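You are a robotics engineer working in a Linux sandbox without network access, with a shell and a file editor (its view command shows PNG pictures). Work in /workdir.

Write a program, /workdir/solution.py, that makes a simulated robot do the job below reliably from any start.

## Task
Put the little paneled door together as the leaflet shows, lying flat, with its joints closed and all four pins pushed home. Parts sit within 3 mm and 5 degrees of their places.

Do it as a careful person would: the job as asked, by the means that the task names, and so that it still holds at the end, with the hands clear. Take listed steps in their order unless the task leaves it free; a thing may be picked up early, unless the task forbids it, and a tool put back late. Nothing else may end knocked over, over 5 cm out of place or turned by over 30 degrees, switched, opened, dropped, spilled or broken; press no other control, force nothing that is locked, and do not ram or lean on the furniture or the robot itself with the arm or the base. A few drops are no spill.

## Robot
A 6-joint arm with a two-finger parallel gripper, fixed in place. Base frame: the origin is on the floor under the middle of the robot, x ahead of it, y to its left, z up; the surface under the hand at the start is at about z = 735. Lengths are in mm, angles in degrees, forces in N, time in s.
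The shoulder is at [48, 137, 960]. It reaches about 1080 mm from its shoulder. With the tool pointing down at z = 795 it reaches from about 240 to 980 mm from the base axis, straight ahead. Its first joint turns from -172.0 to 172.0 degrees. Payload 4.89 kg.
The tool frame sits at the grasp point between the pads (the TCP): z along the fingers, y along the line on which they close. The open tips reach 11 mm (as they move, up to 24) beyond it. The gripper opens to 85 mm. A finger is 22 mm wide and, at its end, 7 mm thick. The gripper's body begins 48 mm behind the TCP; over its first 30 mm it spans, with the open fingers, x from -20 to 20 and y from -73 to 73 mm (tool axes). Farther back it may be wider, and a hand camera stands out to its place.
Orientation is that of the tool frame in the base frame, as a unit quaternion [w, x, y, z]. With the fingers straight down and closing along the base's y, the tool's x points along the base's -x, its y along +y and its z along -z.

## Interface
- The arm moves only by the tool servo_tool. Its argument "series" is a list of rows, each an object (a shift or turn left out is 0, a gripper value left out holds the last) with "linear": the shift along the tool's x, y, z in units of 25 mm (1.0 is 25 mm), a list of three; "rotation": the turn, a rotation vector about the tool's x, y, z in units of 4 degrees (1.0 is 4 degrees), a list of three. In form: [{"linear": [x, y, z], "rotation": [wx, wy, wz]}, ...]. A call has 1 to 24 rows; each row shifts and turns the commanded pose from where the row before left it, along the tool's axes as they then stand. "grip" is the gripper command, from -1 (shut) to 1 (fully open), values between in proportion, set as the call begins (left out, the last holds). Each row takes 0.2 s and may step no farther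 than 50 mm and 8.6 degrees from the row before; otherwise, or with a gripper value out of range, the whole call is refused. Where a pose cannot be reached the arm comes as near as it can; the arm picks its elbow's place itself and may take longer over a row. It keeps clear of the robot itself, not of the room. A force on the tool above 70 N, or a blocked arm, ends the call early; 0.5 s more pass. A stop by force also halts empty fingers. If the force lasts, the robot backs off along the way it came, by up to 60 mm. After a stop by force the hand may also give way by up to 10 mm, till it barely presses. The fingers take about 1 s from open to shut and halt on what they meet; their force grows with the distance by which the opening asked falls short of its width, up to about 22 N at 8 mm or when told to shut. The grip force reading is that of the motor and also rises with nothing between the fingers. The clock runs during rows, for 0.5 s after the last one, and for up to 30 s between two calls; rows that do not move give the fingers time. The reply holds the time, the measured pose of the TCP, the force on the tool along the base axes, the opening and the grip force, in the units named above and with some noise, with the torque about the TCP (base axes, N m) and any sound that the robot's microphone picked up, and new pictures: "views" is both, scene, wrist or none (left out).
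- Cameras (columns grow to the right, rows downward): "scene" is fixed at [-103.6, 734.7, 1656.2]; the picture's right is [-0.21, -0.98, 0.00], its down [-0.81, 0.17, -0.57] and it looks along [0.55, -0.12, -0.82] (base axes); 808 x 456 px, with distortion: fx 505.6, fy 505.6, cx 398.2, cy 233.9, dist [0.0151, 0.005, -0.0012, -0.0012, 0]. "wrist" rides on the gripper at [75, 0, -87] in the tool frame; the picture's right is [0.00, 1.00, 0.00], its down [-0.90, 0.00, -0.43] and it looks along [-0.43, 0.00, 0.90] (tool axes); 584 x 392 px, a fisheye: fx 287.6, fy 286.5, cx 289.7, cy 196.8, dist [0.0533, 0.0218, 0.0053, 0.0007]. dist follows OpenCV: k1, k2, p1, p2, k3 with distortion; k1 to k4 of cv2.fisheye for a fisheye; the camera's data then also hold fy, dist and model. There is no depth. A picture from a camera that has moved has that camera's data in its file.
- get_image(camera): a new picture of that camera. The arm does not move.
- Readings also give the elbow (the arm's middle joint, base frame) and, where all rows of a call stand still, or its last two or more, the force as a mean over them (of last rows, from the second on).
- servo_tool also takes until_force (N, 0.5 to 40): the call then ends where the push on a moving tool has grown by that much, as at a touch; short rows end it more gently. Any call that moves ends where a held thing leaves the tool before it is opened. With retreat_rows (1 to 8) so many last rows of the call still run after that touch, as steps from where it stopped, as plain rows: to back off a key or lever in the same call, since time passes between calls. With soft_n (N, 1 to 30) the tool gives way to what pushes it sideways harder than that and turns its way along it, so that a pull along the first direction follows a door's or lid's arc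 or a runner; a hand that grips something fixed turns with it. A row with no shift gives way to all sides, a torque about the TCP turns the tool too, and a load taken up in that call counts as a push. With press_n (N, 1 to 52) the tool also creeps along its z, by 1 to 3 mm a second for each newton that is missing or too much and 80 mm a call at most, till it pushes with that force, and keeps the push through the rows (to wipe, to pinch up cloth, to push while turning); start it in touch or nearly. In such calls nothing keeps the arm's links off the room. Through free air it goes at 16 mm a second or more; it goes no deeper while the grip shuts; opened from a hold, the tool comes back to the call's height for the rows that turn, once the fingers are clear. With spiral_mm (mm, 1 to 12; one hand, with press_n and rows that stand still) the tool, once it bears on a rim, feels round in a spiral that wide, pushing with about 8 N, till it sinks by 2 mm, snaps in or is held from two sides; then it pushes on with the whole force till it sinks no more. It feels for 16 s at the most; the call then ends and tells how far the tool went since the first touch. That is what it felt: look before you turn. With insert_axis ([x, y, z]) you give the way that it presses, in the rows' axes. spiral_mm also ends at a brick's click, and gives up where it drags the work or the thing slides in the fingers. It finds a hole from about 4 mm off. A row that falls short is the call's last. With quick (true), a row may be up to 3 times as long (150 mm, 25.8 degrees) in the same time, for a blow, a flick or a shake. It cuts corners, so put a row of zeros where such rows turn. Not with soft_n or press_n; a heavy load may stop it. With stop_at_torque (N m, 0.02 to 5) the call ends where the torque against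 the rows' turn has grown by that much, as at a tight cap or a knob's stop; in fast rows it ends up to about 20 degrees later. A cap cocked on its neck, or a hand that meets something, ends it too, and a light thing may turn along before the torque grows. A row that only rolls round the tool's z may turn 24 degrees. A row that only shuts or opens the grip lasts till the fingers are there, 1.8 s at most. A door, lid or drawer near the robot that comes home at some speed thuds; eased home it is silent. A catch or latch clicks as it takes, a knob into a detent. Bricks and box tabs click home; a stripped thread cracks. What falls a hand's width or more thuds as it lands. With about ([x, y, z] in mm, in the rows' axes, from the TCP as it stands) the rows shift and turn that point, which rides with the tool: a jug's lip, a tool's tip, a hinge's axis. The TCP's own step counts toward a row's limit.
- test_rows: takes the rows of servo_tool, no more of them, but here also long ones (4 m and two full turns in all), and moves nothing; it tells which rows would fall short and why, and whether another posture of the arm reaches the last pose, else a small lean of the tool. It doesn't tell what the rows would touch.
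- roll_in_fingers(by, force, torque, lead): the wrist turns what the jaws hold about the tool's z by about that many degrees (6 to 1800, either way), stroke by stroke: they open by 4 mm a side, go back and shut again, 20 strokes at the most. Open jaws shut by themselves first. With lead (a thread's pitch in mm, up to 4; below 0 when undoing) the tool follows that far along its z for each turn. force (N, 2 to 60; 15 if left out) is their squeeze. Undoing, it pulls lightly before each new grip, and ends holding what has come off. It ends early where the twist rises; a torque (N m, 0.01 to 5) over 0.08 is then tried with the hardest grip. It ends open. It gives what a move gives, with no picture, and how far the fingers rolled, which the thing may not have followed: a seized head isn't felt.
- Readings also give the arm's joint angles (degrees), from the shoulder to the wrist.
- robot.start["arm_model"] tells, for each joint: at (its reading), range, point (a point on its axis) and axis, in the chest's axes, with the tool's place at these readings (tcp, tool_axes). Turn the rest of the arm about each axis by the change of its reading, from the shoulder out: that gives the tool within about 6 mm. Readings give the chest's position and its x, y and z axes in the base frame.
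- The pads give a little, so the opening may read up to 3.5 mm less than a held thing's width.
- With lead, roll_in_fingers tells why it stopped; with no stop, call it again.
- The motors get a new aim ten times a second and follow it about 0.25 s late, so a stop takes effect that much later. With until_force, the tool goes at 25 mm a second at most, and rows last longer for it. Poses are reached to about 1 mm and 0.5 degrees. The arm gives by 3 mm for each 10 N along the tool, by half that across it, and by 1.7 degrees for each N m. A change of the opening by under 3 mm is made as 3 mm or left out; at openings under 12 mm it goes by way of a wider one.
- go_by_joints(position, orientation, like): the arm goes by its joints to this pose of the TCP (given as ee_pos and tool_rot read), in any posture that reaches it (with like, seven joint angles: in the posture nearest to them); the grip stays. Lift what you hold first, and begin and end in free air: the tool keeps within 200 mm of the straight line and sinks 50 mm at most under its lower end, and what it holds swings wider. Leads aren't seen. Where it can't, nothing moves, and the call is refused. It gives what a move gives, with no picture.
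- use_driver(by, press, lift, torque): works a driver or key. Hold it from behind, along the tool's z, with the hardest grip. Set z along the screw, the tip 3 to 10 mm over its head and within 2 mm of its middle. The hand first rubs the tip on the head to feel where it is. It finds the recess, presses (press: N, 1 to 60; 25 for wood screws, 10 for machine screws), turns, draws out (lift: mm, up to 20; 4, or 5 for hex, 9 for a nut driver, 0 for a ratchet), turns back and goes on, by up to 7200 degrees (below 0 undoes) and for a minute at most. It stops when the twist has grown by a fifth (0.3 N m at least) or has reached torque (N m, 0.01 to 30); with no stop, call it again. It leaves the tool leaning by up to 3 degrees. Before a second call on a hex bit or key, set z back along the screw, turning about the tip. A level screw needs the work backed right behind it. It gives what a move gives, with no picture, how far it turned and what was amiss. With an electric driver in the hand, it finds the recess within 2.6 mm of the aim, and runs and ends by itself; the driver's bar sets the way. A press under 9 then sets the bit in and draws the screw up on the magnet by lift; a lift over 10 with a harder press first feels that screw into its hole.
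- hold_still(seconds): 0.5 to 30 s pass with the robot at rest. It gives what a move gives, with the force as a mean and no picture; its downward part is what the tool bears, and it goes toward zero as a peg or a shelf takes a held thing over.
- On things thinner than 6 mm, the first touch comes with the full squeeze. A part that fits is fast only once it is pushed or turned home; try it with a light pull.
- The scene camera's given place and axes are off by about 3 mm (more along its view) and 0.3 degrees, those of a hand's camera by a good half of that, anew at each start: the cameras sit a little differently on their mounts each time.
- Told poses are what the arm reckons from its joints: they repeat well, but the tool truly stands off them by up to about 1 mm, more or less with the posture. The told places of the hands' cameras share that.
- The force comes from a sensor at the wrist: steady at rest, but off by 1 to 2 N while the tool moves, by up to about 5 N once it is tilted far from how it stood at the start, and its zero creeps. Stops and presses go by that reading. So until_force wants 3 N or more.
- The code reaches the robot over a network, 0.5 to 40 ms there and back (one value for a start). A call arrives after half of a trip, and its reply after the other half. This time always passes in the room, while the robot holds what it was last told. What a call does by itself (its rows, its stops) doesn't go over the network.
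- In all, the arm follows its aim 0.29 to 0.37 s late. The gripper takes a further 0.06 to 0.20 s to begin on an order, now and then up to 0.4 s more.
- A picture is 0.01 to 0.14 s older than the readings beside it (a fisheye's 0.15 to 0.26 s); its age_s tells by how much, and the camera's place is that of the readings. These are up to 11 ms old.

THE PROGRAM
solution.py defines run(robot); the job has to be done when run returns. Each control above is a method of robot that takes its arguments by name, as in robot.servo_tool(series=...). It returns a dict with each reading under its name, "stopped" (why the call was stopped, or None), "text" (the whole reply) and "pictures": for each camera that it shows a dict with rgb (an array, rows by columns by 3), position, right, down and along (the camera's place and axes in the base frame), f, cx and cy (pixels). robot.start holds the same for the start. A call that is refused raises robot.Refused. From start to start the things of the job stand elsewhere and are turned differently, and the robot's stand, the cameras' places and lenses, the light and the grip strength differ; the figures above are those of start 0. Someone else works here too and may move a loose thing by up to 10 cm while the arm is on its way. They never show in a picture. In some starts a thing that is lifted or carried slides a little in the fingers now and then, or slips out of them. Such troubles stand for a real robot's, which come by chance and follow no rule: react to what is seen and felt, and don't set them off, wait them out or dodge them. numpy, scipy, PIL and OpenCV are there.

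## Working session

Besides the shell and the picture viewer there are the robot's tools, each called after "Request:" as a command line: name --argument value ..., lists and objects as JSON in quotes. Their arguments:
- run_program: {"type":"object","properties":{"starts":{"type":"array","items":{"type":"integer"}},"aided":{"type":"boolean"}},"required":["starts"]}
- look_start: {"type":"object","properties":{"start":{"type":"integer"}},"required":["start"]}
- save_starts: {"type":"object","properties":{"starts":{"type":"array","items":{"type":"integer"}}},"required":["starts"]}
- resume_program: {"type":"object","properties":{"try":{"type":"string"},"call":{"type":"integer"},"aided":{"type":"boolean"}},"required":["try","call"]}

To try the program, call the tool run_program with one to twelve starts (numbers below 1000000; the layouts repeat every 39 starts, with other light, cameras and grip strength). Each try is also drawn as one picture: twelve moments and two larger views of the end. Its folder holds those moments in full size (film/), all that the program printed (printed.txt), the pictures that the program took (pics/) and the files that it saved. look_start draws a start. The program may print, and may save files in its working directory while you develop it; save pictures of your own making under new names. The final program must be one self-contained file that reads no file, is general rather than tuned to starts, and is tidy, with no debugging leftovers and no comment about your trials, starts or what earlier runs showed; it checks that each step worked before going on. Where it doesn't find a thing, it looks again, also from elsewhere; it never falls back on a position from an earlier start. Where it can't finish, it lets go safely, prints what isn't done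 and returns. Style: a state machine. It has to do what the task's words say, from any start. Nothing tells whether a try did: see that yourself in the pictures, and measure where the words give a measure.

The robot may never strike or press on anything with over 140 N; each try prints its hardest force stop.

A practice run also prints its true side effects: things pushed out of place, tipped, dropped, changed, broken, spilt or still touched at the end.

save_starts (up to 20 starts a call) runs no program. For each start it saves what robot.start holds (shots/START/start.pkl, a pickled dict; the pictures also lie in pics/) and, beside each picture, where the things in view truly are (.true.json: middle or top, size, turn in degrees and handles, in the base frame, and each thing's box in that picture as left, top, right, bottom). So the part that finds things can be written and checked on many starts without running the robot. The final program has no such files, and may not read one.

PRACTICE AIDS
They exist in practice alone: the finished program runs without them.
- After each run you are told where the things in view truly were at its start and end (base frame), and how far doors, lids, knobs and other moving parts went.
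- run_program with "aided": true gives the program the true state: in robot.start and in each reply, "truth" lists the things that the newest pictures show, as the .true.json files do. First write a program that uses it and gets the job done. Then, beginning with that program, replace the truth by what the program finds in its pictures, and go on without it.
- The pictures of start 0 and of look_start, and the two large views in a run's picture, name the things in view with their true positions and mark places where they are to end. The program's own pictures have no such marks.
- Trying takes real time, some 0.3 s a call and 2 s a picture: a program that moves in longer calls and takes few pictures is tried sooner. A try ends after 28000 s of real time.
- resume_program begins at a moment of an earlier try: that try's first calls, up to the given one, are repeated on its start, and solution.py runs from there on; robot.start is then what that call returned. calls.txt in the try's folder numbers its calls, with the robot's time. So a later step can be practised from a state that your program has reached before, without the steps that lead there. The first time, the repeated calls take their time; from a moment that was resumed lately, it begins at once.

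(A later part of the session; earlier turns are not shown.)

```bash
cd /workdir; python3 -c "
import cv2,numpy as np
for k,s in enumerate([range(7,15),range(15,23),range(23,31),range(31,39)]):
    ims=[cv2.putText(cv2.imread(f'shots/{i}/pics/000_scene.png'),str(i),(10,30),0,1,(0,0,255),2) for i in s]
    cv2.imwrite(f'v/b{k}.png',np.vstack([np.hstack(ims[i:i+2]) for i in (0,2,4,6)]))
import json
for i in (1,9,10,13):
  for t in json.load(open(f'shots/{i}/pics/000_scene.true.json'))['things']:
    if t['name'] in ('hinge stile','pin holder','leaflet'): print(i,t)
"
```

```text
1 {'name': 'pin holder', 'centre': [268.0, 604.0, 750.0], 'size': [76.0, 76.0, 30.0], 'yaw': -51.0, 'tilt': 0, 'foot_top_z': [735.0, 765.0], 'box': [299, 185, 346, 226]}
1 {'name': 'hinge stile', 'centre': [578.0, 576.0, 746.0], 'size': [220.0, 40.0, 22.0], 'yaw': -51.0, 'tilt': 0, 'foot_top_z': [735.0, 757.0], 'box': [423, 192, 498, 266]}
9 {'name': 'pin holder', 'centre': [268.0, 675.0, 750.0], 'size': [76.0, 76.0, 30.0], 'yaw': -51.0, 'tilt': 0, 'foot_top_z': [735.0, 765.0], 'box': [305, 327, 381, 397]}
9 {'name': 'hinge stile', 'centre': [578.0, 646.0, 746.0], 'size': [220.0, 40.0, 22.0], 'yaw': -51.0, 'tilt': 0, 'foot_top_z': [735.0, 757.0], 'box': [288, 208, 387, 276]}
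10 {'name': 'hinge stile', 'centre': [507.0, 646.0, 746.0], 'size': [220.0, 40.0, 22.0], 'yaw': -51.0, 'tilt': 0, 'foot_top_z': [735.0, 757.0], 'box': [458, 205, 526, 279]}
10 {'name': 'pin holder', 'centre': [197.0, 675.0, 750.0], 'size': [76.0, 76.0, 30.0], 'yaw': -51.0, 'tilt': 0, 'foot_top_z': [735.0, 765.0], 'box': [334, 186, 376, 220]}
10 {'name': 'leaflet', 'centre': [676.0, 711.0, 868.0], 'size': [420.0, 193.0, 265.0], 'yaw': -51.0, 'tilt': 0, 'foot_top_z': [735.0, 1000.0], 'box': [488, 77, 732, 324]}
13 {'name': 'hinge stile', 'centre': [578.0, 646.0, 746.0], 'size': [220.0, 40.0, 22.0], 'yaw': -51.0, 'tilt': 0, 'foot_top_z': [735.0, 757.0], 'box': [290, 193, 347, 272]}
13 {'name': 'pin holder', 'centre': [268.0, 675.0, 750.0], 'size': [76.0, 76.0, 30.0], 'yaw': -51.0, 'tilt': 0, 'foot_top_z': [735.0, 765.0], 'box': [369, 307, 424, 363]}
```

View /workdir/v/b0.png

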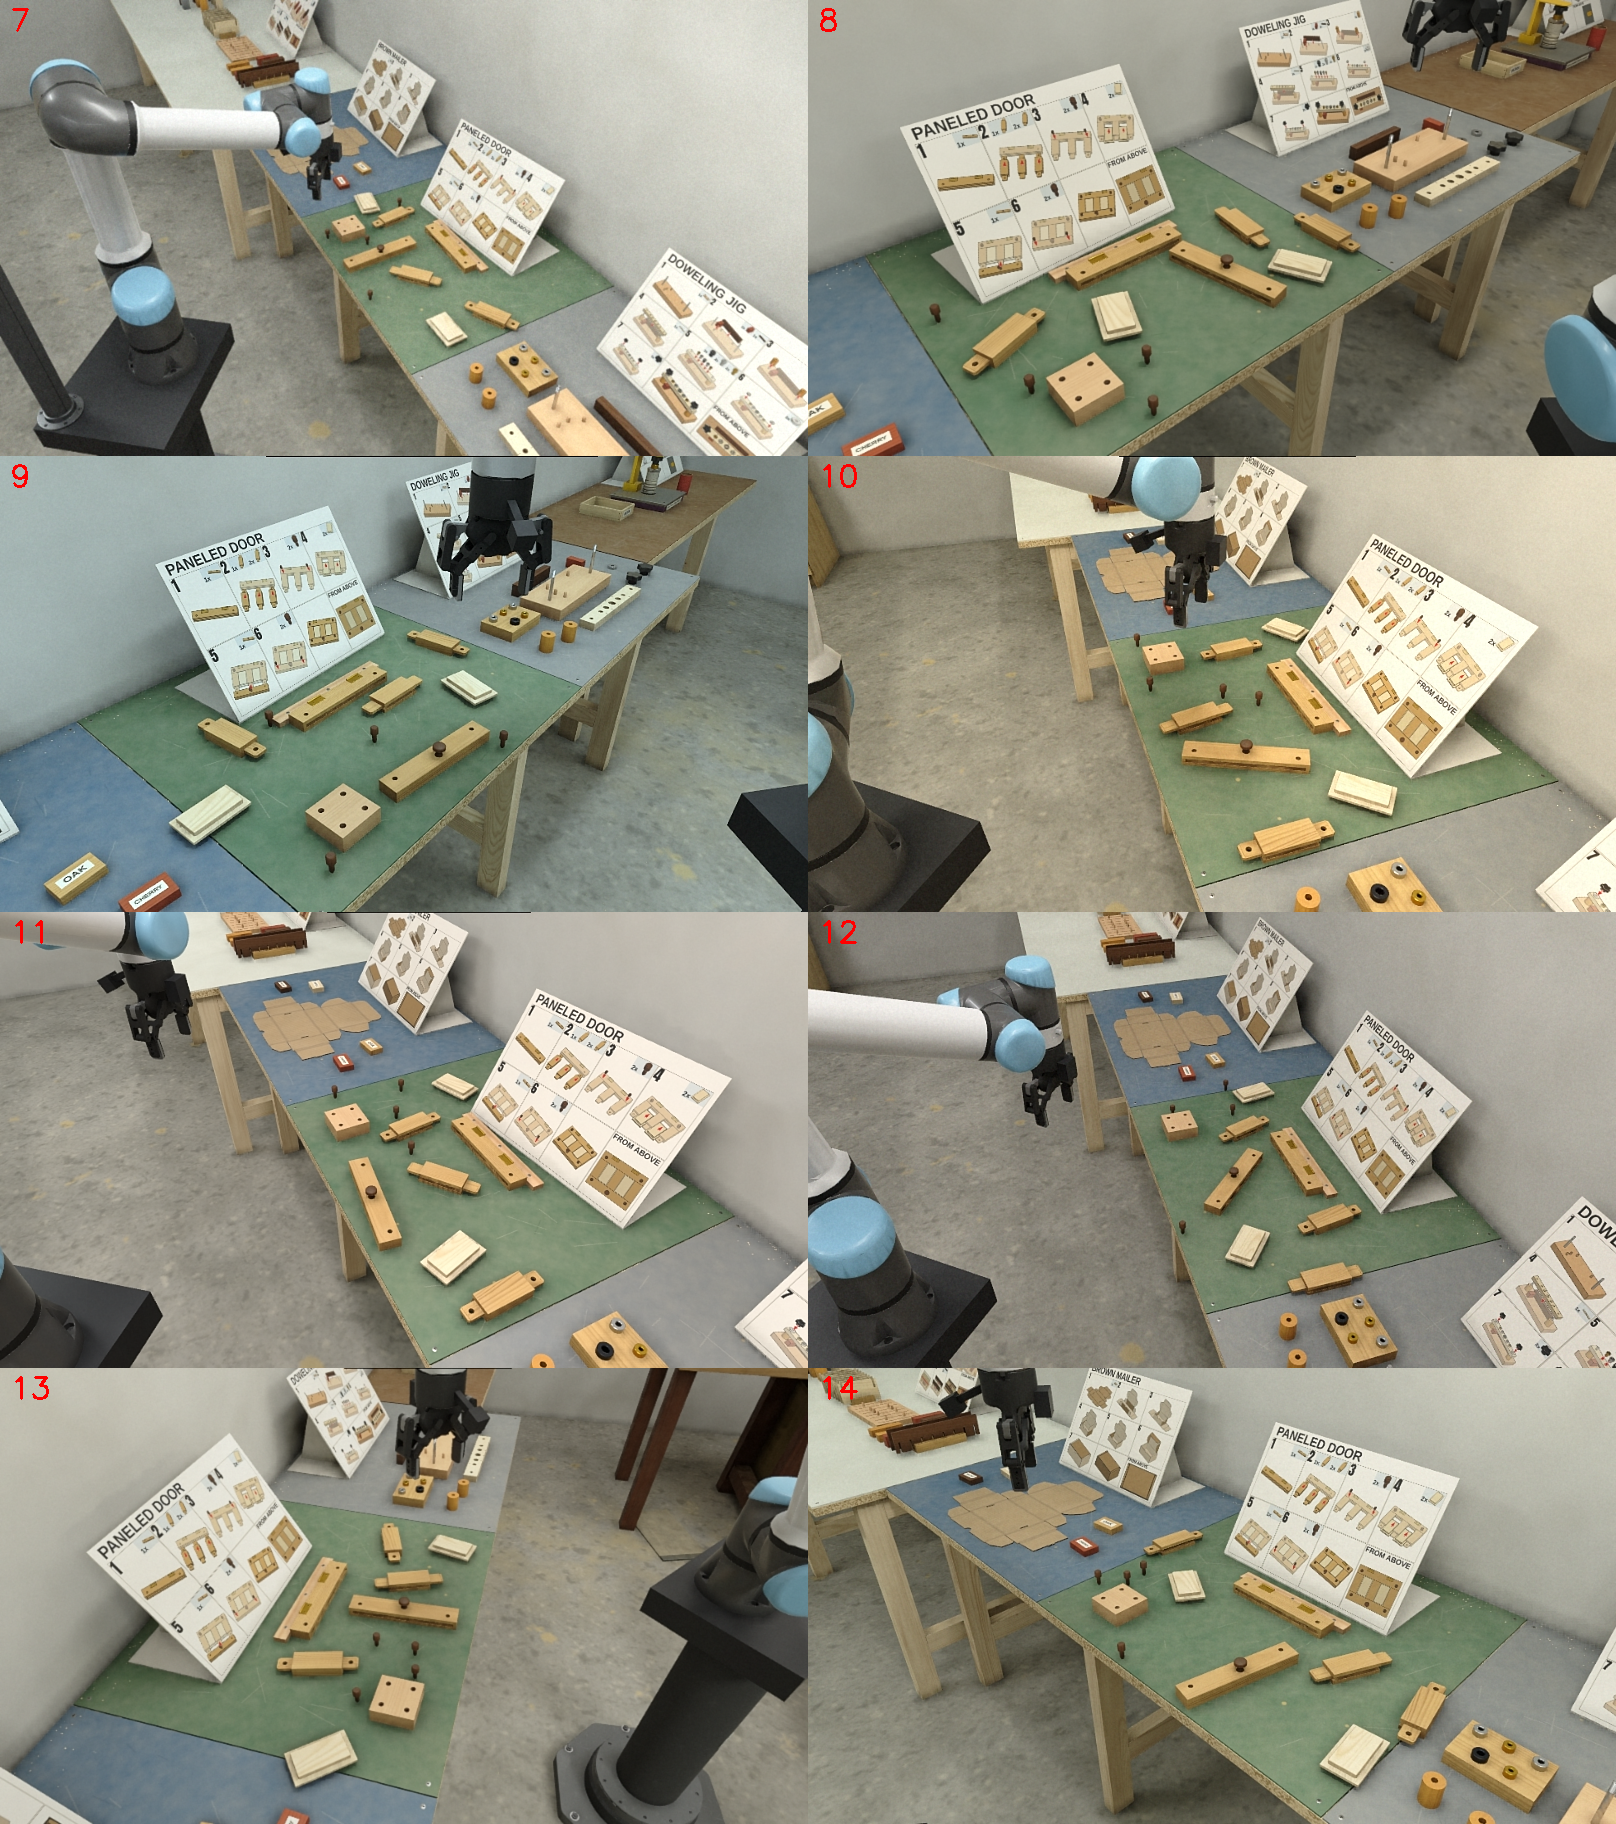

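View /workdir/runs/003_start3/pics/000_scene.png

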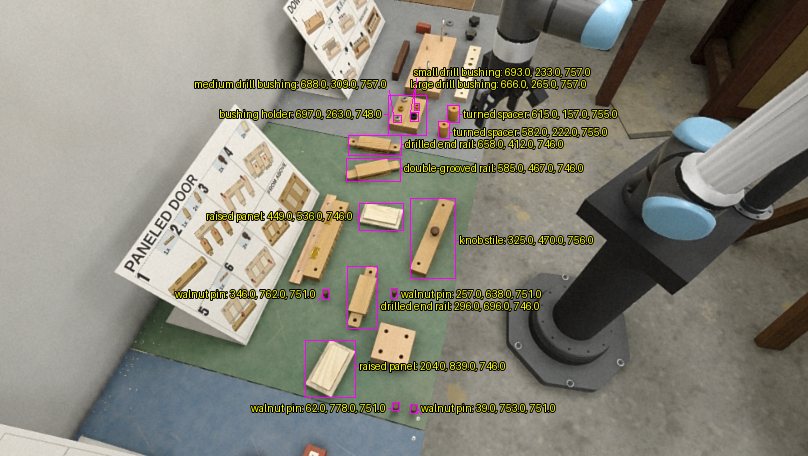

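```bash
cd /workdir; cat > lay.py <<'E'
import json,pickle,numpy as np,cv2
def things(i):
    out=[]
    for c in('scene','wrist'):
        for t in json.load(open(f'shots/{i}/pics/000_{c}.true.json'))['things']:
            if not any(o['name']==t['name'] and o['centre']==t['centre'] for o in out): out.append(t)
    return out
def hinge(i):
    T=things(i)
    for t in T:
        if t['name']=='hinge stile': return np.array(t['centre'][:2]),t['yaw']
    for t in T:
        if t['name']=='pin holder': return np.array(t['centre'][:2])+[310,-28.5],t['yaw']
    for t in T:
        if t['name']=='bushing holder': return np.array(t['centre'][:2])+[-189,384],t['yaw']
if __name__=='__main__':
    tiles=[]
    for i in range(39):
        T=things(i)
        print(i,[(t['name'][:6],t['centre'][:2],t['yaw']) for t in T if t['name'] in('hinge stile','pin holder','bushing holder','leaflet')])
E
python3 lay.py
```

```text
0 [('bushin', [767.0, 333.0], -51.0)]
1 [('pin ho', [268.0, 604.0], -51.0), ('hinge ', [578.0, 576.0], -51.0)]
2 [('bushin', [803.0, 157.0], -51.0)]
3 [('bushin', [697.0, 263.0], -51.0)]
4 [('pin ho', [303.0, 568.0], -51.0)]
5 [('pin ho', [127.0, 675.0], -51.0)]
6 [('pin ho', [480.0, 38.0], -51.0)]
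7 [('pin ho', [339.0, 604.0], -51.0)]
8 [('bushin', [767.0, 263.0], -51.0)]
9 [('pin ho', [268.0, 675.0], -51.0), ('hinge ', [578.0, 646.0], -51.0)]
10 [('hinge ', [507.0, 646.0], -51.0), ('pin ho', [197.0, 675.0], -51.0), ('leafle', [676.0, 711.0], -51.0)]
11 [('pin ho', [303.0, 639.0], -51.0)]
12 [('pin ho', [268.0, 745.0], -51.0)]
13 [('hinge ', [578.0, 646.0], -51.0), ('pin ho', [268.0, 675.0], -51.0)]
14 [('pin ho', [374.0, 639.0], -51.0)]
15 []
16 [('pin ho', [127.0, 675.0], -51.0)]
17 [('bushin', [767.0, 263.0], -51.0)]
18 [('bushin', [909.0, 192.0], -51.0)]
19 [('bushin', [803.0, 157.0], -51.0)]
20 [('pin ho', [303.0, 568.0], -51.0)]
21 [('pin ho', [409.0, 392.0], -51.0), ('hinge ', [719.0, 363.0], -51.0)]
22 [('pin ho', [162.0, 639.0], -51.0), ('hinge ', [472.0, 611.0], -51.0)]
23 [('pin ho', [374.0, 710.0], -51.0)]
24 [('pin ho', [197.0, 604.0], -51.0), ('hinge ', [507.0, 576.0], -51.0)]
25 [('pin ho', [339.0, 604.0], -51.0)]
26 [('pin ho', [233.0, 710.0], -51.0)]
27 []
28 [('pin ho', [197.0, 675.0], -51.0), ('hinge ', [507.0, 646.0], -51.0)]
29 [('pin ho', [268.0, 604.0], -51.0)]
30 [('pin ho', [339.0, 604.0], -51.0)]
31 [('pin ho', [233.0, 710.0], -51.0), ('hinge ', [542.0, 682.0], -51.0)]
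32 []
33 []
34 [('pin ho', [233.0, 568.0], -51.0)]
35 [('pin ho', [162.0, 639.0], -51.0), ('hinge ', [472.0, 611.0], -51.0)]
36 [('hinge ', [578.0, 576.0], -51.0), ('pin ho', [268.0, 604.0], -51.0)]
37 [('pin ho', [254.0, 600.0], -56.0), ('hinge ', [578.0, 576.0], -51.0)]
38 []
```

```bash
cd /workdir; cat > cam.py <<'E'
import numpy as np,cv2
def project(c,P):
    P=np.asarray(P,float); d=P-np.asarray(c['position'])
    x=d@np.asarray(c['right']);y=d@np.asarray(c['down']);z=d@np.asarray(c['along'])
    k=c['dist']
    if c['model']=='fisheye':
        r=np.hypot(x,y)+1e-9; th=np.arctan2(r,z); t2=th*th
        s=th*(1+t2*(k[0]+t2*(k[1]+t2*(k[2]+t2*k[3]))))/r
        a,b=x*s,y*s
    else:
        z=np.maximum(z,1e-3);a,b=x/z,y/z;r2=a*a+b*b
        s=1+r2*(k[0]+r2*(k[1]+r2*k[4]))
        a,b=a*s+2*k[2]*a*b+k[3]*(r2+2*a*a),b*s+k[2]*(r2+2*b*b)+2*k[3]*a*b
    return np.stack([c['cx']+c['f']*a,c['cy']+c['fy']*b],-1)
def ray(c,uv):
    uv=np.asarray(uv,float);k=c['dist']
    a=(uv[...,0]-c['cx'])/c['f'];b=(uv[...,1]-c['cy'])/c['fy']
    if c['model']=='fisheye':
        rd=np.hypot(a,b)+1e-12;th=rd.copy()
        for _ in range(20):
            t2=th*th;th=rd/(1+t2*(k[0]+t2*(k[1]+t2*(k[2]+t2*k[3]))))
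        s=np.sin(th)/rd;x,y,z=a*s,b*s,np.cos(th)
    else:
        x,y=a.copy(),b.copy()
        for _ in range(10):
            r2=x*x+y*y;s=1+r2*(k[0]+r2*(k[1]+r2*k[4]))
            x,y=(a-2*k[2]*x*y-k[3]*(r2+2*x*x))/s,(b-k[2]*(r2+2*y*y)-2*k[3]*x*y)/s
        z=np.ones_like(x)
    return x[...,None]*np.asarray(c['right'])+y[...,None]*np.asarray(c['down'])+z[...,None]*np.asarray(c['along'])
def back(c,uv,z):
    d=ray(c,uv);p=np.asarray(c['position']);return p+d*((z-p[2])/d[...,2])[...,None]
def ortho(c,org,yaw,z,xr,yr,res):
    xs=np.arange(xr[0],xr[1],res);ys=np.arange(yr[1],yr[0],-res)
    X,Y=np.meshgrid(xs,ys);ca,sa=np.cos(np.radians(yaw)),np.sin(np.radians(yaw))
    P=np.stack([org[0]+ca*X-sa*Y,org[1]+sa*X+ca*Y,np.full_like(X,z,dtype=float)],-1)
    uv=project(c,P).astype(np.float32)
    return cv2.remap(c['rgb'],uv[...,0],uv[...,1],cv2.INTER_CUBIC)
E
cat > t1.py <<'E'
import pickle,json,numpy as np,cv2
from cam import *
from lay import things
ref=pickle.load(open('shots/1/start.pkl','rb'))['pictures']['scene']
tpl=ortho(ref,(578,576),-51,757,(-125,125),(-15,40),1.)
H={}
for i in range(40):
    c=pickle.load(open(f'shots/{i}/start.pkl','rb'))['pictures']['scene']
    o=ortho(c,(578,576),-51,757,(-800,500),(-500,300),1.)
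    r=cv2.matchTemplate(o,tpl,cv2.TM_CCOEFF_NORMED)
    _,m,_,l=cv2.minMaxLoc(r)
    x=l[0]-800+125;y=300-l[1]-40
    a=np.radians(-51);p=np.array([578+np.cos(a)*x-np.sin(a)*y,576+np.sin(a)*x+np.cos(a)*y])
    tr=[t['centre'] for t in things(i) if t['name']=='hinge stile']
    if m<0.5: 
        o=ortho(c,(578,576),-51,757,(-400,1100),(-600,300),1.)
        r=cv2.matchTemplate(o,tpl,cv2.TM_CCOEFF_NORMED)
        _,m,_,l=cv2.minMaxLoc(r)
        x=l[0]-400+125;y=300-l[1]-40
        p=np.array([578+np.cos(a)*x-np.sin(a)*y,576+np.sin(a)*x+np.cos(a)*y])
    print(i,round(m,2),p.round(),tr,np.hypot(*p).round())
    H[i]=list(tr[0][:2]) if tr else p.tolist()
json.dump(H,open('hinge.json','w'))
E
python3 t1.py
```

```text
0 0.81 [563. 749.] [] 937.0
1 1.0 [578. 576.] [[578.0, 576.0, 746.0]] 816.0
2 0.77 [575. 570.] [] 810.0
3 0.74 [478. 674.] [] 826.0
4 0.93 [613. 533.] [] 812.0
5 0.94 [436. 639.] [] 773.0
6 0.58 [177. 369.] [] 409.0
7 0.94 [644. 579.] [] 866.0
8 0.56 [533. 675.] [] 860.0
9 0.66 [583. 642.] [[578.0, 646.0, 746.0]] 867.0
10 0.93 [513. 644.] [[507.0, 646.0, 746.0]] 823.0
11 0.91 [619. 597.] [] 860.0
12 0.93 [590. 715.] [] 927.0
13 0.75 [580. 640.] [[578.0, 646.0, 746.0]] 864.0
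14 0.75 [685. 597.] [] 908.0
15 0.74 [548. 684.] [] 877.0
16 0.77 [444. 640.] [] 779.0
17 0.77 [543. 676.] [] 867.0
18 0.67 [696. 606.] [] 922.0
19 0.68 [582. 565.] [] 811.0
20 0.83 [616. 523.] [] 808.0
21 0.94 [721. 361.] [[719.0, 363.0, 746.0]] 806.0
22 0.86 [474. 603.] [[472.0, 611.0, 746.0]] 767.0
23 0.71 [677. 679.] [] 959.0
24 0.93 [508. 573.] [[507.0, 576.0, 746.0]] 766.0
25 0.91 [658. 583.] [] 880.0
26 0.75 [553. 682.] [] 878.0
27 0.91 [584. 701.] [] 912.0
28 0.78 [514. 641.] [[507.0, 646.0, 746.0]] 822.0
29 0.96 [577. 573.] [] 813.0
30 0.77 [653. 566.] [] 864.0
31 0.84 [537. 669.] [[542.0, 682.0, 746.0]] 858.0
32 0.74 [692. 608.] [] 921.0
33 0.74 [504. 566.] [] 758.0
34 0.95 [545. 539.] [] 766.0
35 0.92 [475. 595.] [[472.0, 611.0, 746.0]] 762.0
36 0.72 [577. 576.] [[578.0, 576.0, 746.0]] 815.0
37 0.75 [578. 570.] [[578.0, 576.0, 746.0]] 812.0
38 0.76 [509. 564.] [] 760.0
39 0.84 [541. 749.] [] 924.0
```

```bash
cd /workdir; cat > t2.py <<'E'
import pickle,json,numpy as np,cv2
from lay import things
H=json.load(open('hinge.json'))
# snap using fixed neighbours
for i in range(40):
    T={t['name']:t for t in things(i)}
    if 'hinge stile' in T: H[str(i)]=T['hinge stile']['centre'][:2]
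    elif 'pin holder' in T: H[str(i)]=[T['pin holder']['centre'][0]+310,T['pin holder']['centre'][1]-28.5]
    elif 'bushing holder' in T: H[str(i)]=[T['bushing holder']['centre'][0]-225,T['bushing holder']['centre'][1]+419]
json.dump(H,open('hinge.json','w'))
a=np.radians(-51);R=np.array([[np.cos(a),-np.sin(a)],[np.sin(a),np.cos(a)]])
tiles=[];S=.36;allp={}
for i in range(40):
    im=np.full((200,400,3),255,np.uint8)
    def px(p): return np.stack([200+p[...,0]*S,50-p[...,1]*S],-1).round().astype(np.int32)
    def box(c,sz,yaw,col,th=-1):
        b=np.radians(yaw);r=np.array([[np.cos(b),-np.sin(b)],[np.sin(b),np.cos(b)]])
        P=np.array([[-1,-1],[1,-1],[1,1],[-1,1]])*np.array(sz[:2])/2@r.T+c
        cv2.fillPoly(im,[px(P)],col) if th<0 else cv2.polylines(im,[px(P)],True,col,1)
    box(np.zeros(2),(220,40),0,(0,0,0)); box(np.array([0,-70]),(220,180),0,(0,0,255),1)
    box(np.array([-217,-223]),(76,76),0,(200,200,200))
    for t in things(i):
        c=(np.array(t['centre'][:2])-H[str(i)])@R
        col={'knob stile':(0,100,200),'drilled end rail':(0,180,0),'double-grooved rail':(200,100,0),'raised panel':(0,220,220),'walnut pin':(60,0,160)}.get(t['name'],(150,150,150))
        box(c,t['size'],t['yaw']+51,col)
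        allp.setdefault(t['name'],[]).append([*c,(t['yaw']+51+180)%360-180,t['tilt'],np.hypot(*t['centre'][:2])])
    b=(-np.array(H[str(i)]))@R
    cv2.putText(im,f'{i} base {b.round()}',(5,15),0,.45,(0,0,255),1);cv2.rectangle(im,(0,0),(399,199),(0,0,0),1)
    tiles.append(im)
cv2.imwrite('v/a.png',np.vstack([np.hstack(tiles[i:i+4]) for i in range(0,40,4)]))
np.set_printoptions(suppress=True,precision=0,linewidth=200)
for k,v in allp.items():
    v=np.array(v);print(k,len(v),v.min(0),v.max(0))
print(np.sort(np.array(allp['knob stile'])[:,2]))
print(np.sort(np.array(allp['drilled end rail'])[:,2]))
print(np.sort(np.array(allp['raised panel'])[:,2]))
E
python3 t2.py
```

```text
Traceback (most recent call last):
  File "/workdir/t2.py", line 25, in <module>
    box(c,t['size'],t['yaw']+51,col)
          ~^^^^^^^^
KeyError: 'size'
```

View /workdir/v/a.png

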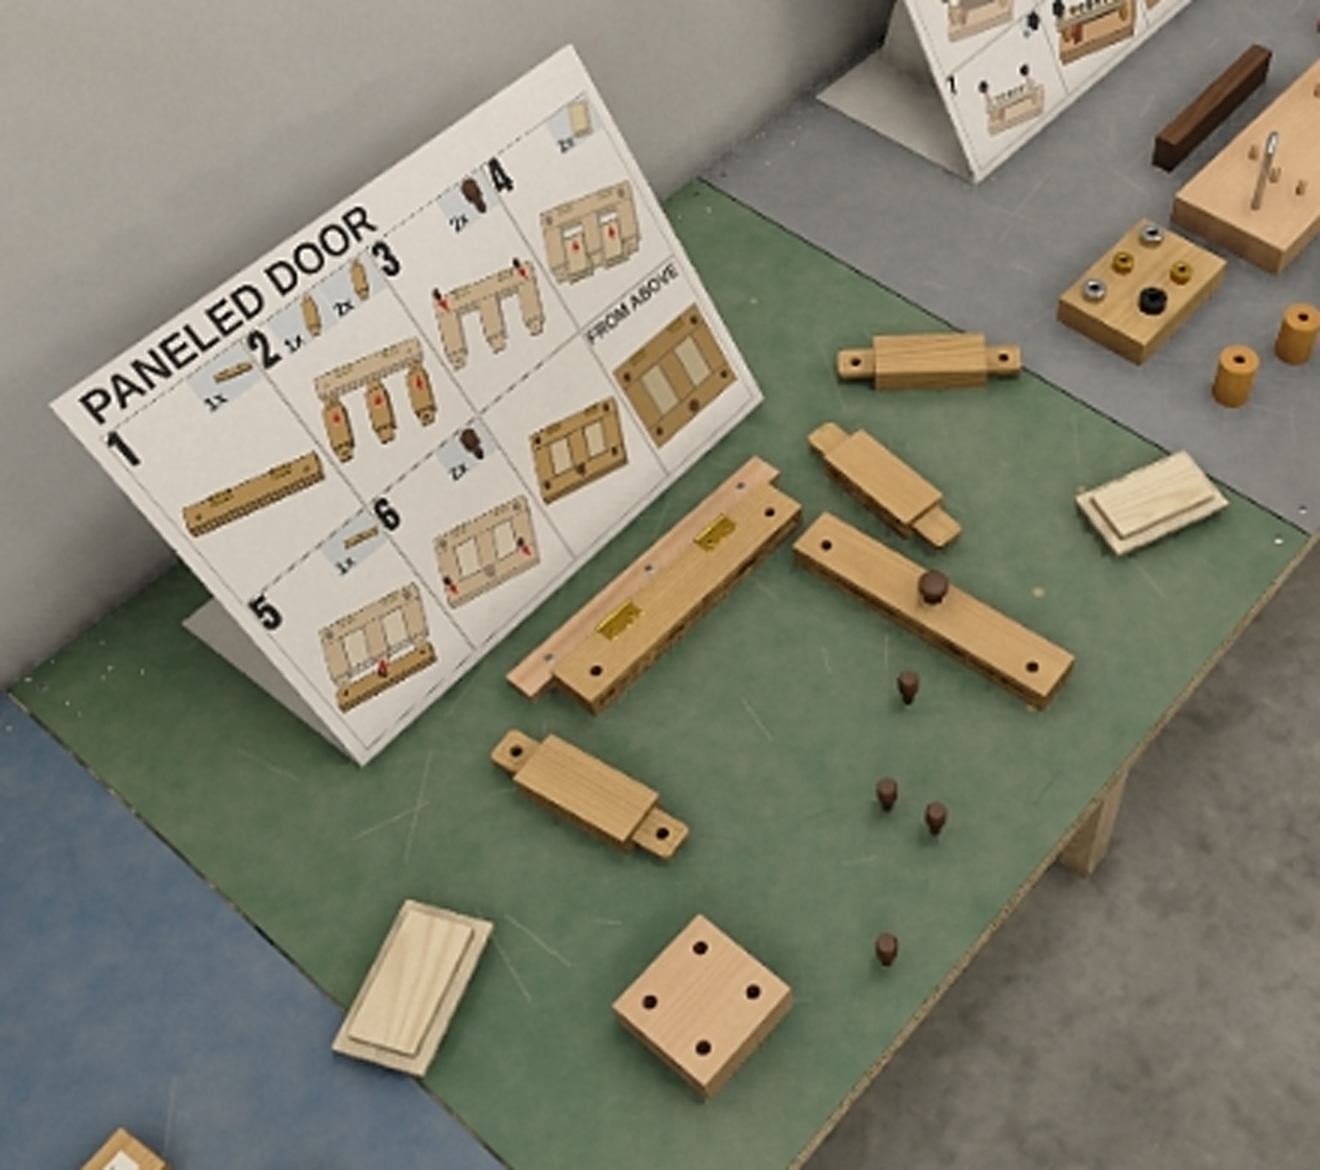

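```bash
cd /workdir; sed -i "s/    for t in things(i):\$/    for t in [t for t in things(i) if 'size' in t]:/" t2.py; python3 t2.py
```

```text
knob stile 40 [ -71. -290. -179.    0.  520.] [248. -62. 175.   0. 819.]
drilled end rail 80 [-336. -261. -179.    0.  548.] [ 341.   56.  177.    0. 1014.]
double-grooved rail 40 [ -85. -246. -168.    0.  524.] [341.  23. 178.   0. 966.]
raised panel 80 [-356. -271. -180.    0.  499.] [ 327.  115.  179.    0. 1041.]
walnut pin 160 [-361. -323. -179.    0.  448.] [ 147.  154.  177.   90. 1040.]
turned spacer 21 [ 409. -219.    0.    0.  623.] [ 499. -195.    0.    0.  831.]
small drill bushing 12 [ 457. -111.   -1.    0.  731.] [489. -59.   0.   0. 919.]
large drill bushing 10 [ 436. -112.    0.    0.  717.] [ 447. -102.    0.    0.  900.]
bushing holder 7 [467. -89.   0.   0. 745.] [467. -89.   0.   0. 929.]
pin holder 28 [-223. -237.   -5.    0.  482.] [-216. -223.    0.    0.  815.]
hinge stile 12 [  0.   0.   0.   0. 767.] [  0.   0.   0.   0. 871.]
medium drill bushing 9 [415. -67.   0.   0. 751.] [426. -58.   0.   0. 931.]
cherry sample 4 [-467. -131.   -4.    0.  490.] [-466. -130.   -3.    0.  894.]
leaflet 1 [ 56. 172.   0.   0. 981.] [ 56. 172.   0.   0. 981.]
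[-179. -177. -176. -174. -103. -102.  -94.  -90.  -89.  -87.  -87.  -87.  -85.  -83.  -77.  -16.  -15.   -9.   -3.    2.    3.    4.    7.    8.   12.   14.   20.   33.   58.   65.   98.  108.  134.
  154.  167.  171.  171.  173.  174.  175.]
[-179. -179. -178. -177. -177. -176. -174. -173. -172. -170. -170. -154. -149. -147. -143. -142. -141. -139. -128.  -90.  -78.  -73.  -70.  -62.  -48.  -45.  -31.  -16.   -8.   -8.   -8.   -5.   -4.
   -4.   -2.   -1.    0.    0.    0.    1.    5.    6.    6.    6.    6.    6.    7.    7.    8.    8.   11.   16.   18.   19.   19.   21.   26.   38.   41.   41.   52.   53.   77.   77.   79.   79.
   82.   84.   89.   97.  101.  110.  111.  117.  119.  157.  165.  175.  175.  177.]
[-180. -179. -172. -171. -170. -164. -154. -142. -140. -132. -124. -123. -118. -109. -105. -101.  -97.  -93.  -93.  -90.  -89.  -86.  -82.  -81.  -75.  -74.  -61.  -58.  -44.  -43.  -21.  -20.  -14.
  -12.  -11.  -10.   -3.   -2.    2.    3.    7.   16.   17.   20.   20.   27.   36.   40.   40.   44.   44.   54.   58.   59.   64.   67.   67.   67.   75.   79.   85.   89.   92.   95.  101.  110.
  113.  113.  119.  122.  123.  123.  127.  142.  146.  166.  168.  168.  177.  179.]
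```

View /workdir/v/a.png

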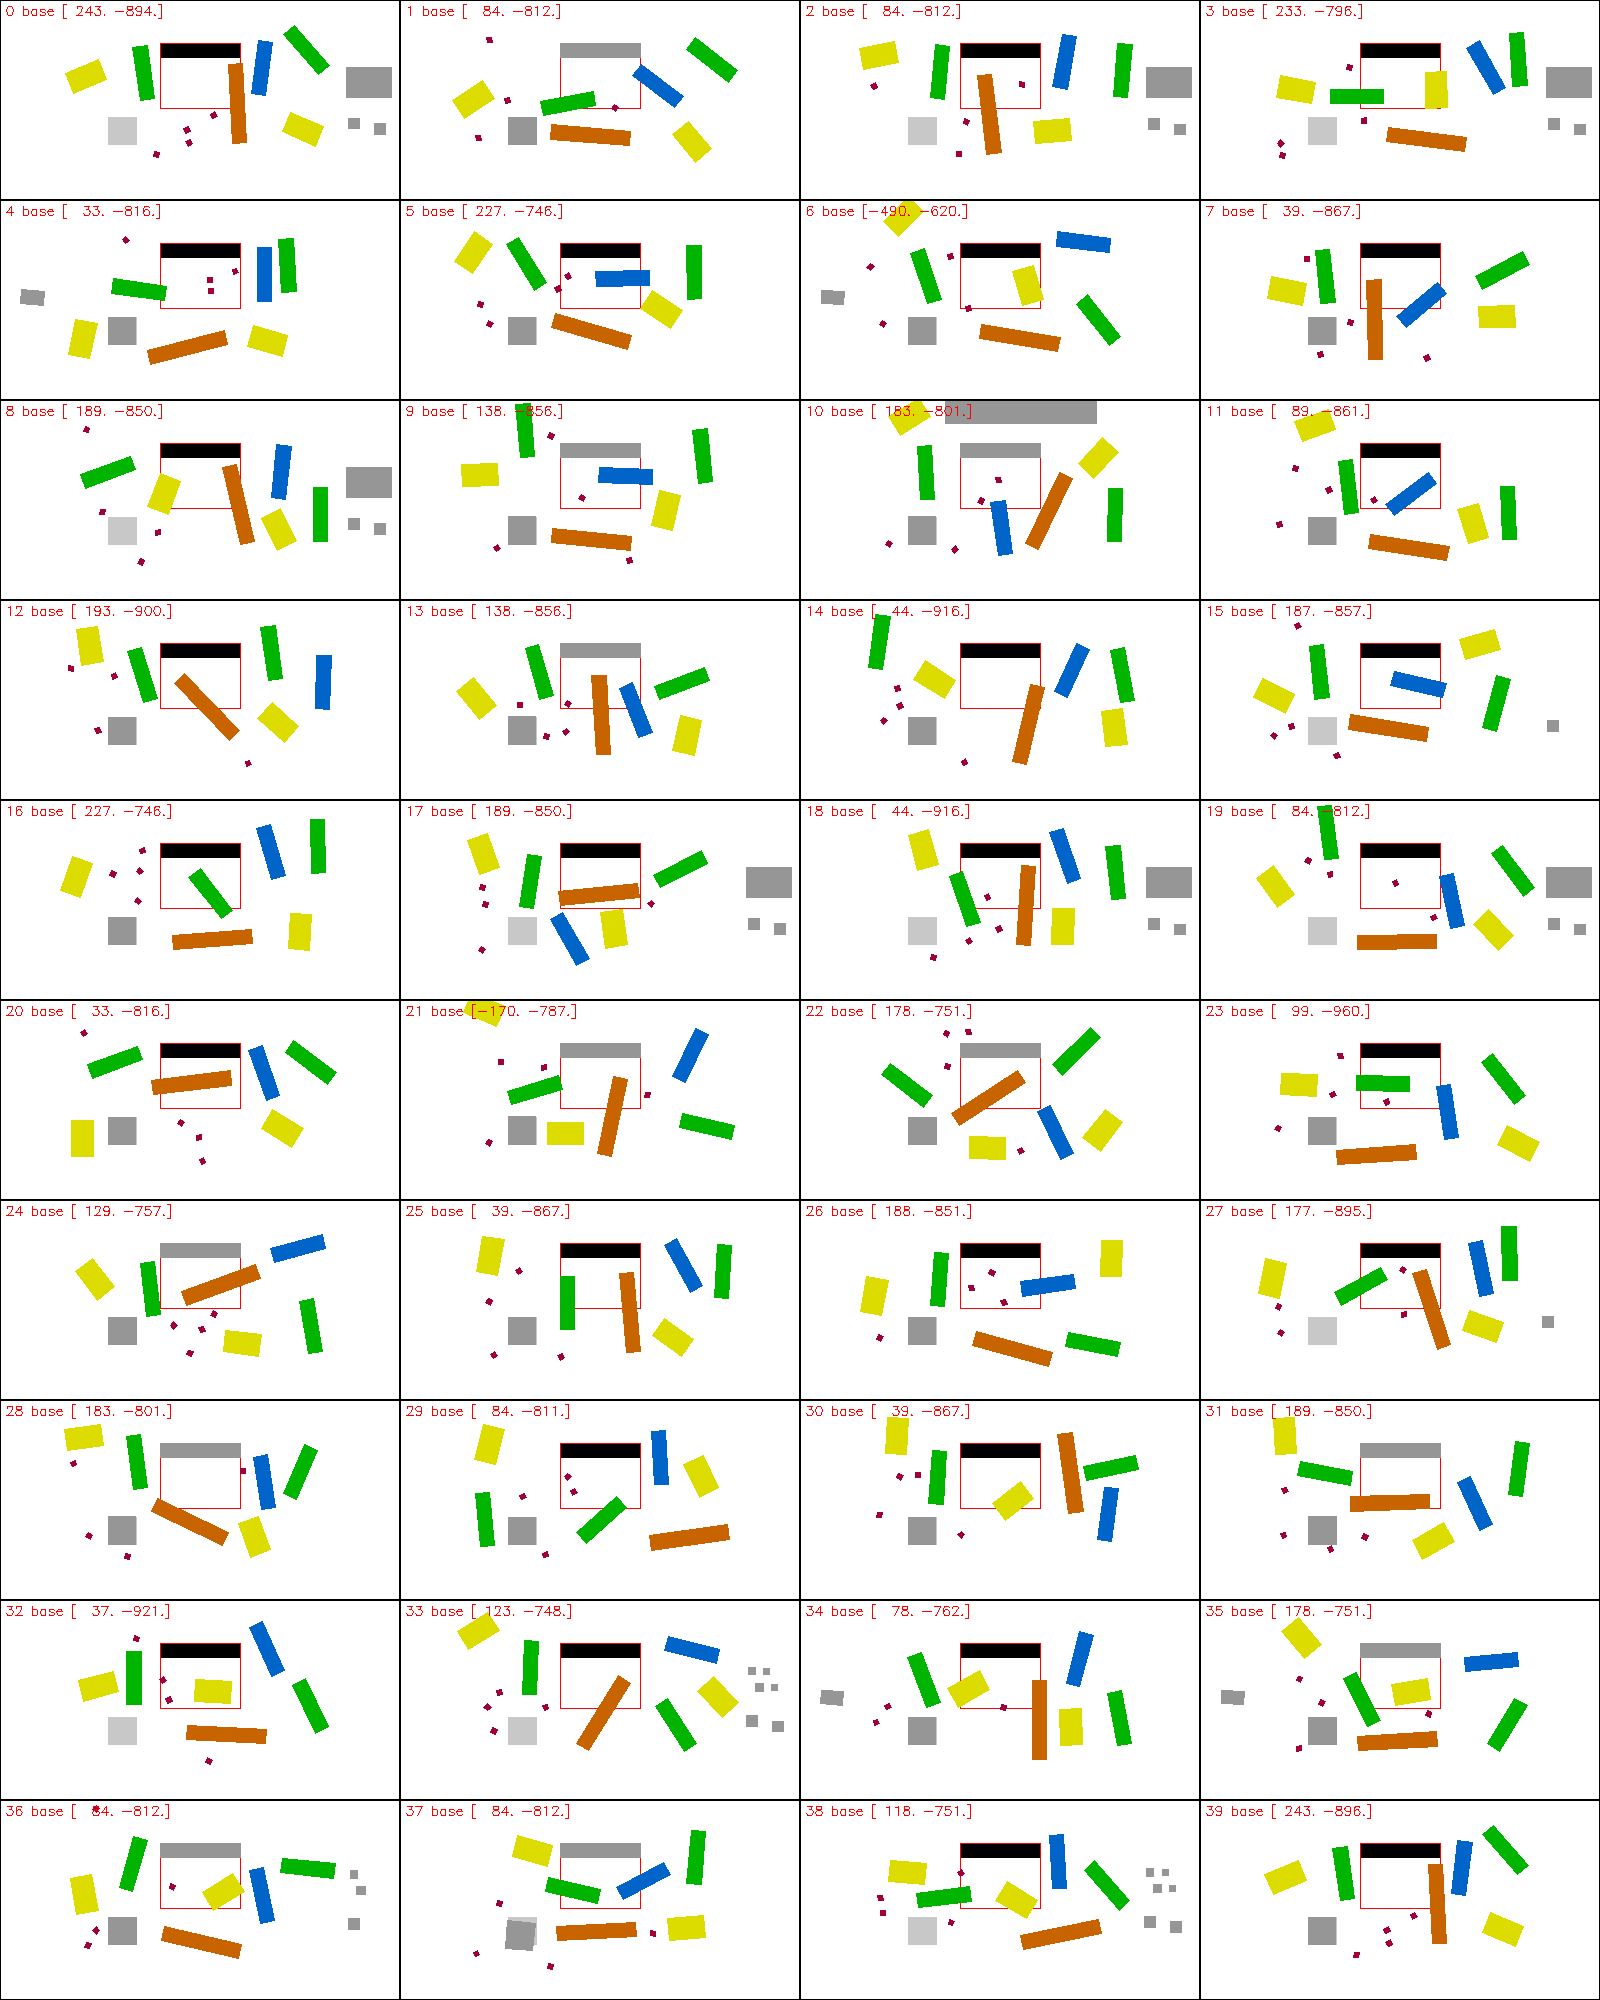

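```bash
cd /workdir; cat > t3.py <<'E'
import json,numpy as np
from lay import things
H=json.load(open('hinge.json'))
a=np.radians(-51);R=np.array([[np.cos(a),-np.sin(a)],[np.sin(a),np.cos(a)]])
for i in range(40):
  for t in things(i):
    if t['name'] in('knob stile','drilled end rail','double-grooved rail','raised panel','walnut pin'):
        r=np.hypot(*t['centre'][:2]);c=(np.array(t['centre'][:2])-H[str(i)])@R
        if r>930 or t['tilt']>1 or t['foot_top_z'][0]!=735 or c[1]>40: print(i,t['name'],t['centre'],'r',round(r),c.round(),t['yaw']+51,t['tilt'],t['size'],t['foot_top_z'])
E
python3 t3.py; python3 - <<'E'
import pickle
for i in (0,5,6,20):
    d=pickle.load(open(f'/workdir/shots/{i}/start.pkl','rb'));print(d['arm_model']); 
E
```

```text
0 raised panel [285.0, 953.0, 746.0] r 995 [-318.  -73.] 113.0 0 [60.0, 100.0, 22.0] [735.0, 757.0]
5 raised panel [210.0, 916.0, 746.0] r 940 [-352.   -7.] 146.0 0 [60.0, 100.0, 22.0] [735.0, 757.0]
6 double-grooved rail [953.0, -155.0, 746.0] r 966 [230.  23.] 83.0 0 [40.0, 148.0, 22.0] [735.0, 757.0]
6 raised panel [694.0, 278.0, 746.0] r 748 [-269.   94.] -44.0 0 [60.0, 100.0, 22.0] [735.0, 757.0]
8 walnut pin [388.0, 964.0, 751.0] r 1039 [-316.   58.] -20.0 0 [14.0, 14.0, 33.0] [735.0, 768.0]
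9 drilled end rail [490.0, 843.0, 746.0] r 975 [-208.   56.] 5.0 0 [40.0, 148.0, 22.0] [735.0, 757.0]
9 walnut pin [523.0, 778.0, 751.0] r 937 [-137.   40.] -19.0 0 [14.0, 14.0, 33.0] [735.0, 768.0]
10 raised panel [422.0, 901.0, 746.0] r 995 [-252.   94.] 122.0 0 [60.0, 100.0, 22.0] [735.0, 757.0]
11 raised panel [518.0, 838.0, 746.0] r 985 [-237.   69.] 110.0 0 [60.0, 100.0, 22.0] [735.0, 757.0]
12 raised panel [394.0, 964.0, 746.0] r 1041 [-308.   13.] 189.0 0 [60.0, 100.0, 22.0] [735.0, 757.0]
12 walnut pin [372.0, 858.0, 751.0] r 935 [-240.  -71.] 16.0 0 [14.0, 14.0, 33.0] [735.0, 768.0]
12 walnut pin [313.0, 964.0, 751.0] r 1014 [-359.  -50.] 84.0 0 [14.0, 14.0, 33.0] [735.0, 768.0]
14 drilled end rail [491.0, 887.0, 746.0] r 1014 [-336.   24.] -8.0 0 [40.0, 148.0, 22.0] [735.0, 757.0]
15 walnut pin [422.0, 950.0, 751.0] r 1040 [-286.   69.] 122.0 0 [14.0, 14.0, 33.0] [735.0, 768.0]
17 raised panel [330.0, 928.0, 746.0] r 985 [-325.  -10.] 20.0 0 [60.0, 100.0, 22.0] [735.0, 757.0]
18 raised panel [550.0, 778.0, 746.0] r 953 [-214.    1.] 16.0 0 [60.0, 100.0, 22.0] [735.0, 757.0]
19 drilled end rail [490.0, 764.0, 746.0] r 908 [-201.   50.] 7.0 0 [40.0, 148.0, 22.0] [735.0, 757.0]
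20 walnut pin [447.0, 820.0, 751.0] r 934 [-322.   48.] 38.0 0 [14.0, 14.0, 33.0] [735.0, 768.0]
21 raised panel [605.0, 686.0, 746.0] r 915 [-323.  115.] 67.0 0 [60.0, 100.0, 22.0] [735.0, 757.0]
22 walnut pin [456.0, 712.0, 749.0] r 846 [-89.  51.] 189.0 41 [14.0, 14.0, 33.0] [731.0, 767.0]
22 walnut pin [414.0, 757.0, 751.0] r 863 [-150.   47.] 63.0 0 [14.0, 14.0, 33.0] [735.0, 768.0]
23 raised panel [433.0, 840.0, 746.0] r 945 [-281.  -95.] -93.0 0 [60.0, 100.0, 22.0] [735.0, 757.0]
23 walnut pin [567.0, 801.0, 751.0] r 981 [-166.  -16.] 93.0 0 [14.0, 14.0, 33.0] [735.0, 768.0]
27 raised panel [300.0, 928.0, 746.0] r 975 [-356.  -78.] 168.0 0 [60.0, 100.0, 22.0] [735.0, 757.0]
28 raised panel [331.0, 921.0, 746.0] r 979 [-324.   36.] -82.0 0 [60.0, 100.0, 22.0] [735.0, 757.0]
28 walnut pin [257.0, 897.0, 751.0] r 933 [-352.  -36.] 202.0 0 [14.0, 14.0, 33.0] [735.0, 768.0]
30 raised panel [500.0, 825.0, 746.0] r 965 [-288.   41.] -3.0 0 [60.0, 100.0, 22.0] [735.0, 757.0]
31 raised panel [372.0, 957.0, 746.0] r 1027 [-321.   41.] 3.0 0 [60.0, 100.0, 22.0] [735.0, 757.0]
32 double-grooved rail [812.0, 467.0, 746.0] r 937 [185.   4.] 205.0 0 [40.0, 148.0, 22.0] [735.0, 757.0]
32 walnut pin [606.0, 767.0, 751.0] r 978 [-178.   33.] -108.0 0 [14.0, 14.0, 33.0] [735.0, 768.0]
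33 raised panel [332.0, 864.0, 746.0] r 926 [-340.   54.] -58.0 0 [60.0, 100.0, 22.0] [735.0, 757.0]
34 walnut pin [519.0, 814.0, 751.0] r 965 [-228.  154.] -77.0 0 [14.0, 14.0, 33.0] [735.0, 768.0]
36 walnut pin [485.0, 873.0, 751.0] r 999 [-289.  115.] 49.0 0 [14.0, 14.0, 33.0] [735.0, 768.0]
37 walnut pin [240.0, 480.0, 742.0] r 537 [-138. -323.] -104.0 90 [14.0, 14.0, 33.0] [733.0, 751.0]
39 raised panel [284.0, 953.0, 746.0] r 994 [-319.  -75.] 113.0 0 [60.0, 100.0, 22.0] [735.0, 757.0]
{'at': [4.99, 6.35, 0.0, 99.12, 105.45, 89.98, 4.99], 'range': [[-170.0, 170.0], [-95.0, 112.0], [0.0, 0.0], [2.0, 164.0], [-66.0, 273.0], [-170.0, 170.0], [-175.0, 175.0]], 'point': [[60.0, 0.0, 0.0], [48.0, 137.5, 0.0], [48.0, 137.5, 0.0], [106.2, 11.1, 422.4], [482.6, 43.9, 317.8], [471.5, 170.5, 317.8], [571.1, 179.2, 217.8]], 'axis': [[0.0, 0.0, 1.0], [-0.087, 0.9962, 0.0], [0.0, 0.0, 0.0], [-0.087, 0.9962, 0.0], [0.087, -0.9962, 0.0], [-0.9962, -0.087, 0.0004], [-0.0004, 0.0004, -1.0]], 'slides': [False, False, False, False, False, False, False], 'tcp': [571.0, 179.3, 75.7], 'tool_axes': [[-1.0, -0.0001, 0.0004], [-0.0001, 1.0, 0.0004], [-0.0004, 0.0004, -1.0]]}
{'at': [72.03, 9.35, 0.0, 94.64, 104.01, 89.99, 72.03], 'range': [[-170.0, 170.0], [-95.0, 112.0], [0.0, 0.0], [2.0, 164.0], [-66.0, 273.0], [-170.0, 170.0], [-175.0, 175.0]], 'point': [[60.0, 0.0, 0.0], [-71.3, 42.6, 0.0], [-71.3, 42.6, 0.0], [74.6, 67.8, 419.4], [192.0, 429.6, 324.6], [71.2, 468.8, 324.6], [102.1, 564.0, 224.6]], 'axis': [[0.0, 0.0, 1.0], [-0.9512, 0.3086, 0.0], [0.0, 0.0, 0.0], [-0.9512, 0.3086, 0.0], [0.9512, -0.3086, 0.0], [-0.3086, -0.9512, -0.0003], [-0.0001, 0.0004, -1.0]], 'slides': [False, False, False, False, False, False, False], 'tcp': [102.0, 564.0, 82.6], 'tool_axes': [[-1.0, 0.0001, 0.0001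], [0.0001, 1.0, 0.0004], [-0.0001, 0.0004, -1.0]]}
{'at': [-25.76, -17.98, 0.0, 122.17, 104.32, 90.04, -25.84], 'range': [[-170.0, 170.0], [-95.0, 112.0], [0.0, 0.0], [2.0, 164.0], [-66.0, 273.0], [-170.0, 170.0], [-175.0, 175.0]], 'point': [[60.0, 0.0, 0.0], [120.0, 124.3, 0.0], [120.0, 124.3, 0.0], [-55.1, 63.3, 404.2], [287.2, -101.9, 308.2], [342.4, 12.5, 308.2], [432.6, -31.1, 208.4]], 'axis': [[0.0, 0.0, 1.0], [0.4347, 0.9006, 0.0], [0.0, 0.0, 0.0], [0.4347, 0.9006, 0.0], [-0.4347, -0.9006, 0.0], [-0.9006, 0.4347, -0.0022], [0.0017, -0.0016, -1.0]], 'slides': [False, False, False, False, False, False, False], 'tcp': [432.8, -31.3, 66.3], 'tool_axes': [[-1.0, -0.0014, -0.0017], [-0.0014, 1.0, -0.0016], [0.0017, -0.0016, -1.0]]}
{'at': [18.75, -9.48, 0.0, 112.92, 103.46, 89.99, 18.76], 'range': [[-170.0, 170.0], [-95.0, 112.0], [0.0, 0.0], [2.0, 164.0], [-66.0, 273.0], [-170.0, 170.0], [-175.0, 175.0]], 'point': [[60.0, 0.0, 0.0], [15.6, 130.7, 0.0], [15.6, 130.7, 0.0], [-8.6, -15.9, 419.2], [352.5, 106.7, 328.1], [311.6, 226.9, 328.1], [406.4, 259.1, 228.1]], 'axis': [[0.0, 0.0, 1.0], [-0.3215, 0.9469, 0.0], [0.0, 0.0, 0.0], [-0.3215, 0.9469, 0.0], [0.3215, -0.9469, 0.0], [-0.9469, -0.3215, -0.0003], [0.0002, 0.0003, -1.0]], 'slides': [False, False, False, False, False, False, False], 'tcp': [406.4, 259.2, 86.1], 'tool_axes': [[-1.0, 0.0002, -0.0002], [0.0002, 1.0, 0.0003], [0.0002, 0.0003, -1.0]]}
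```

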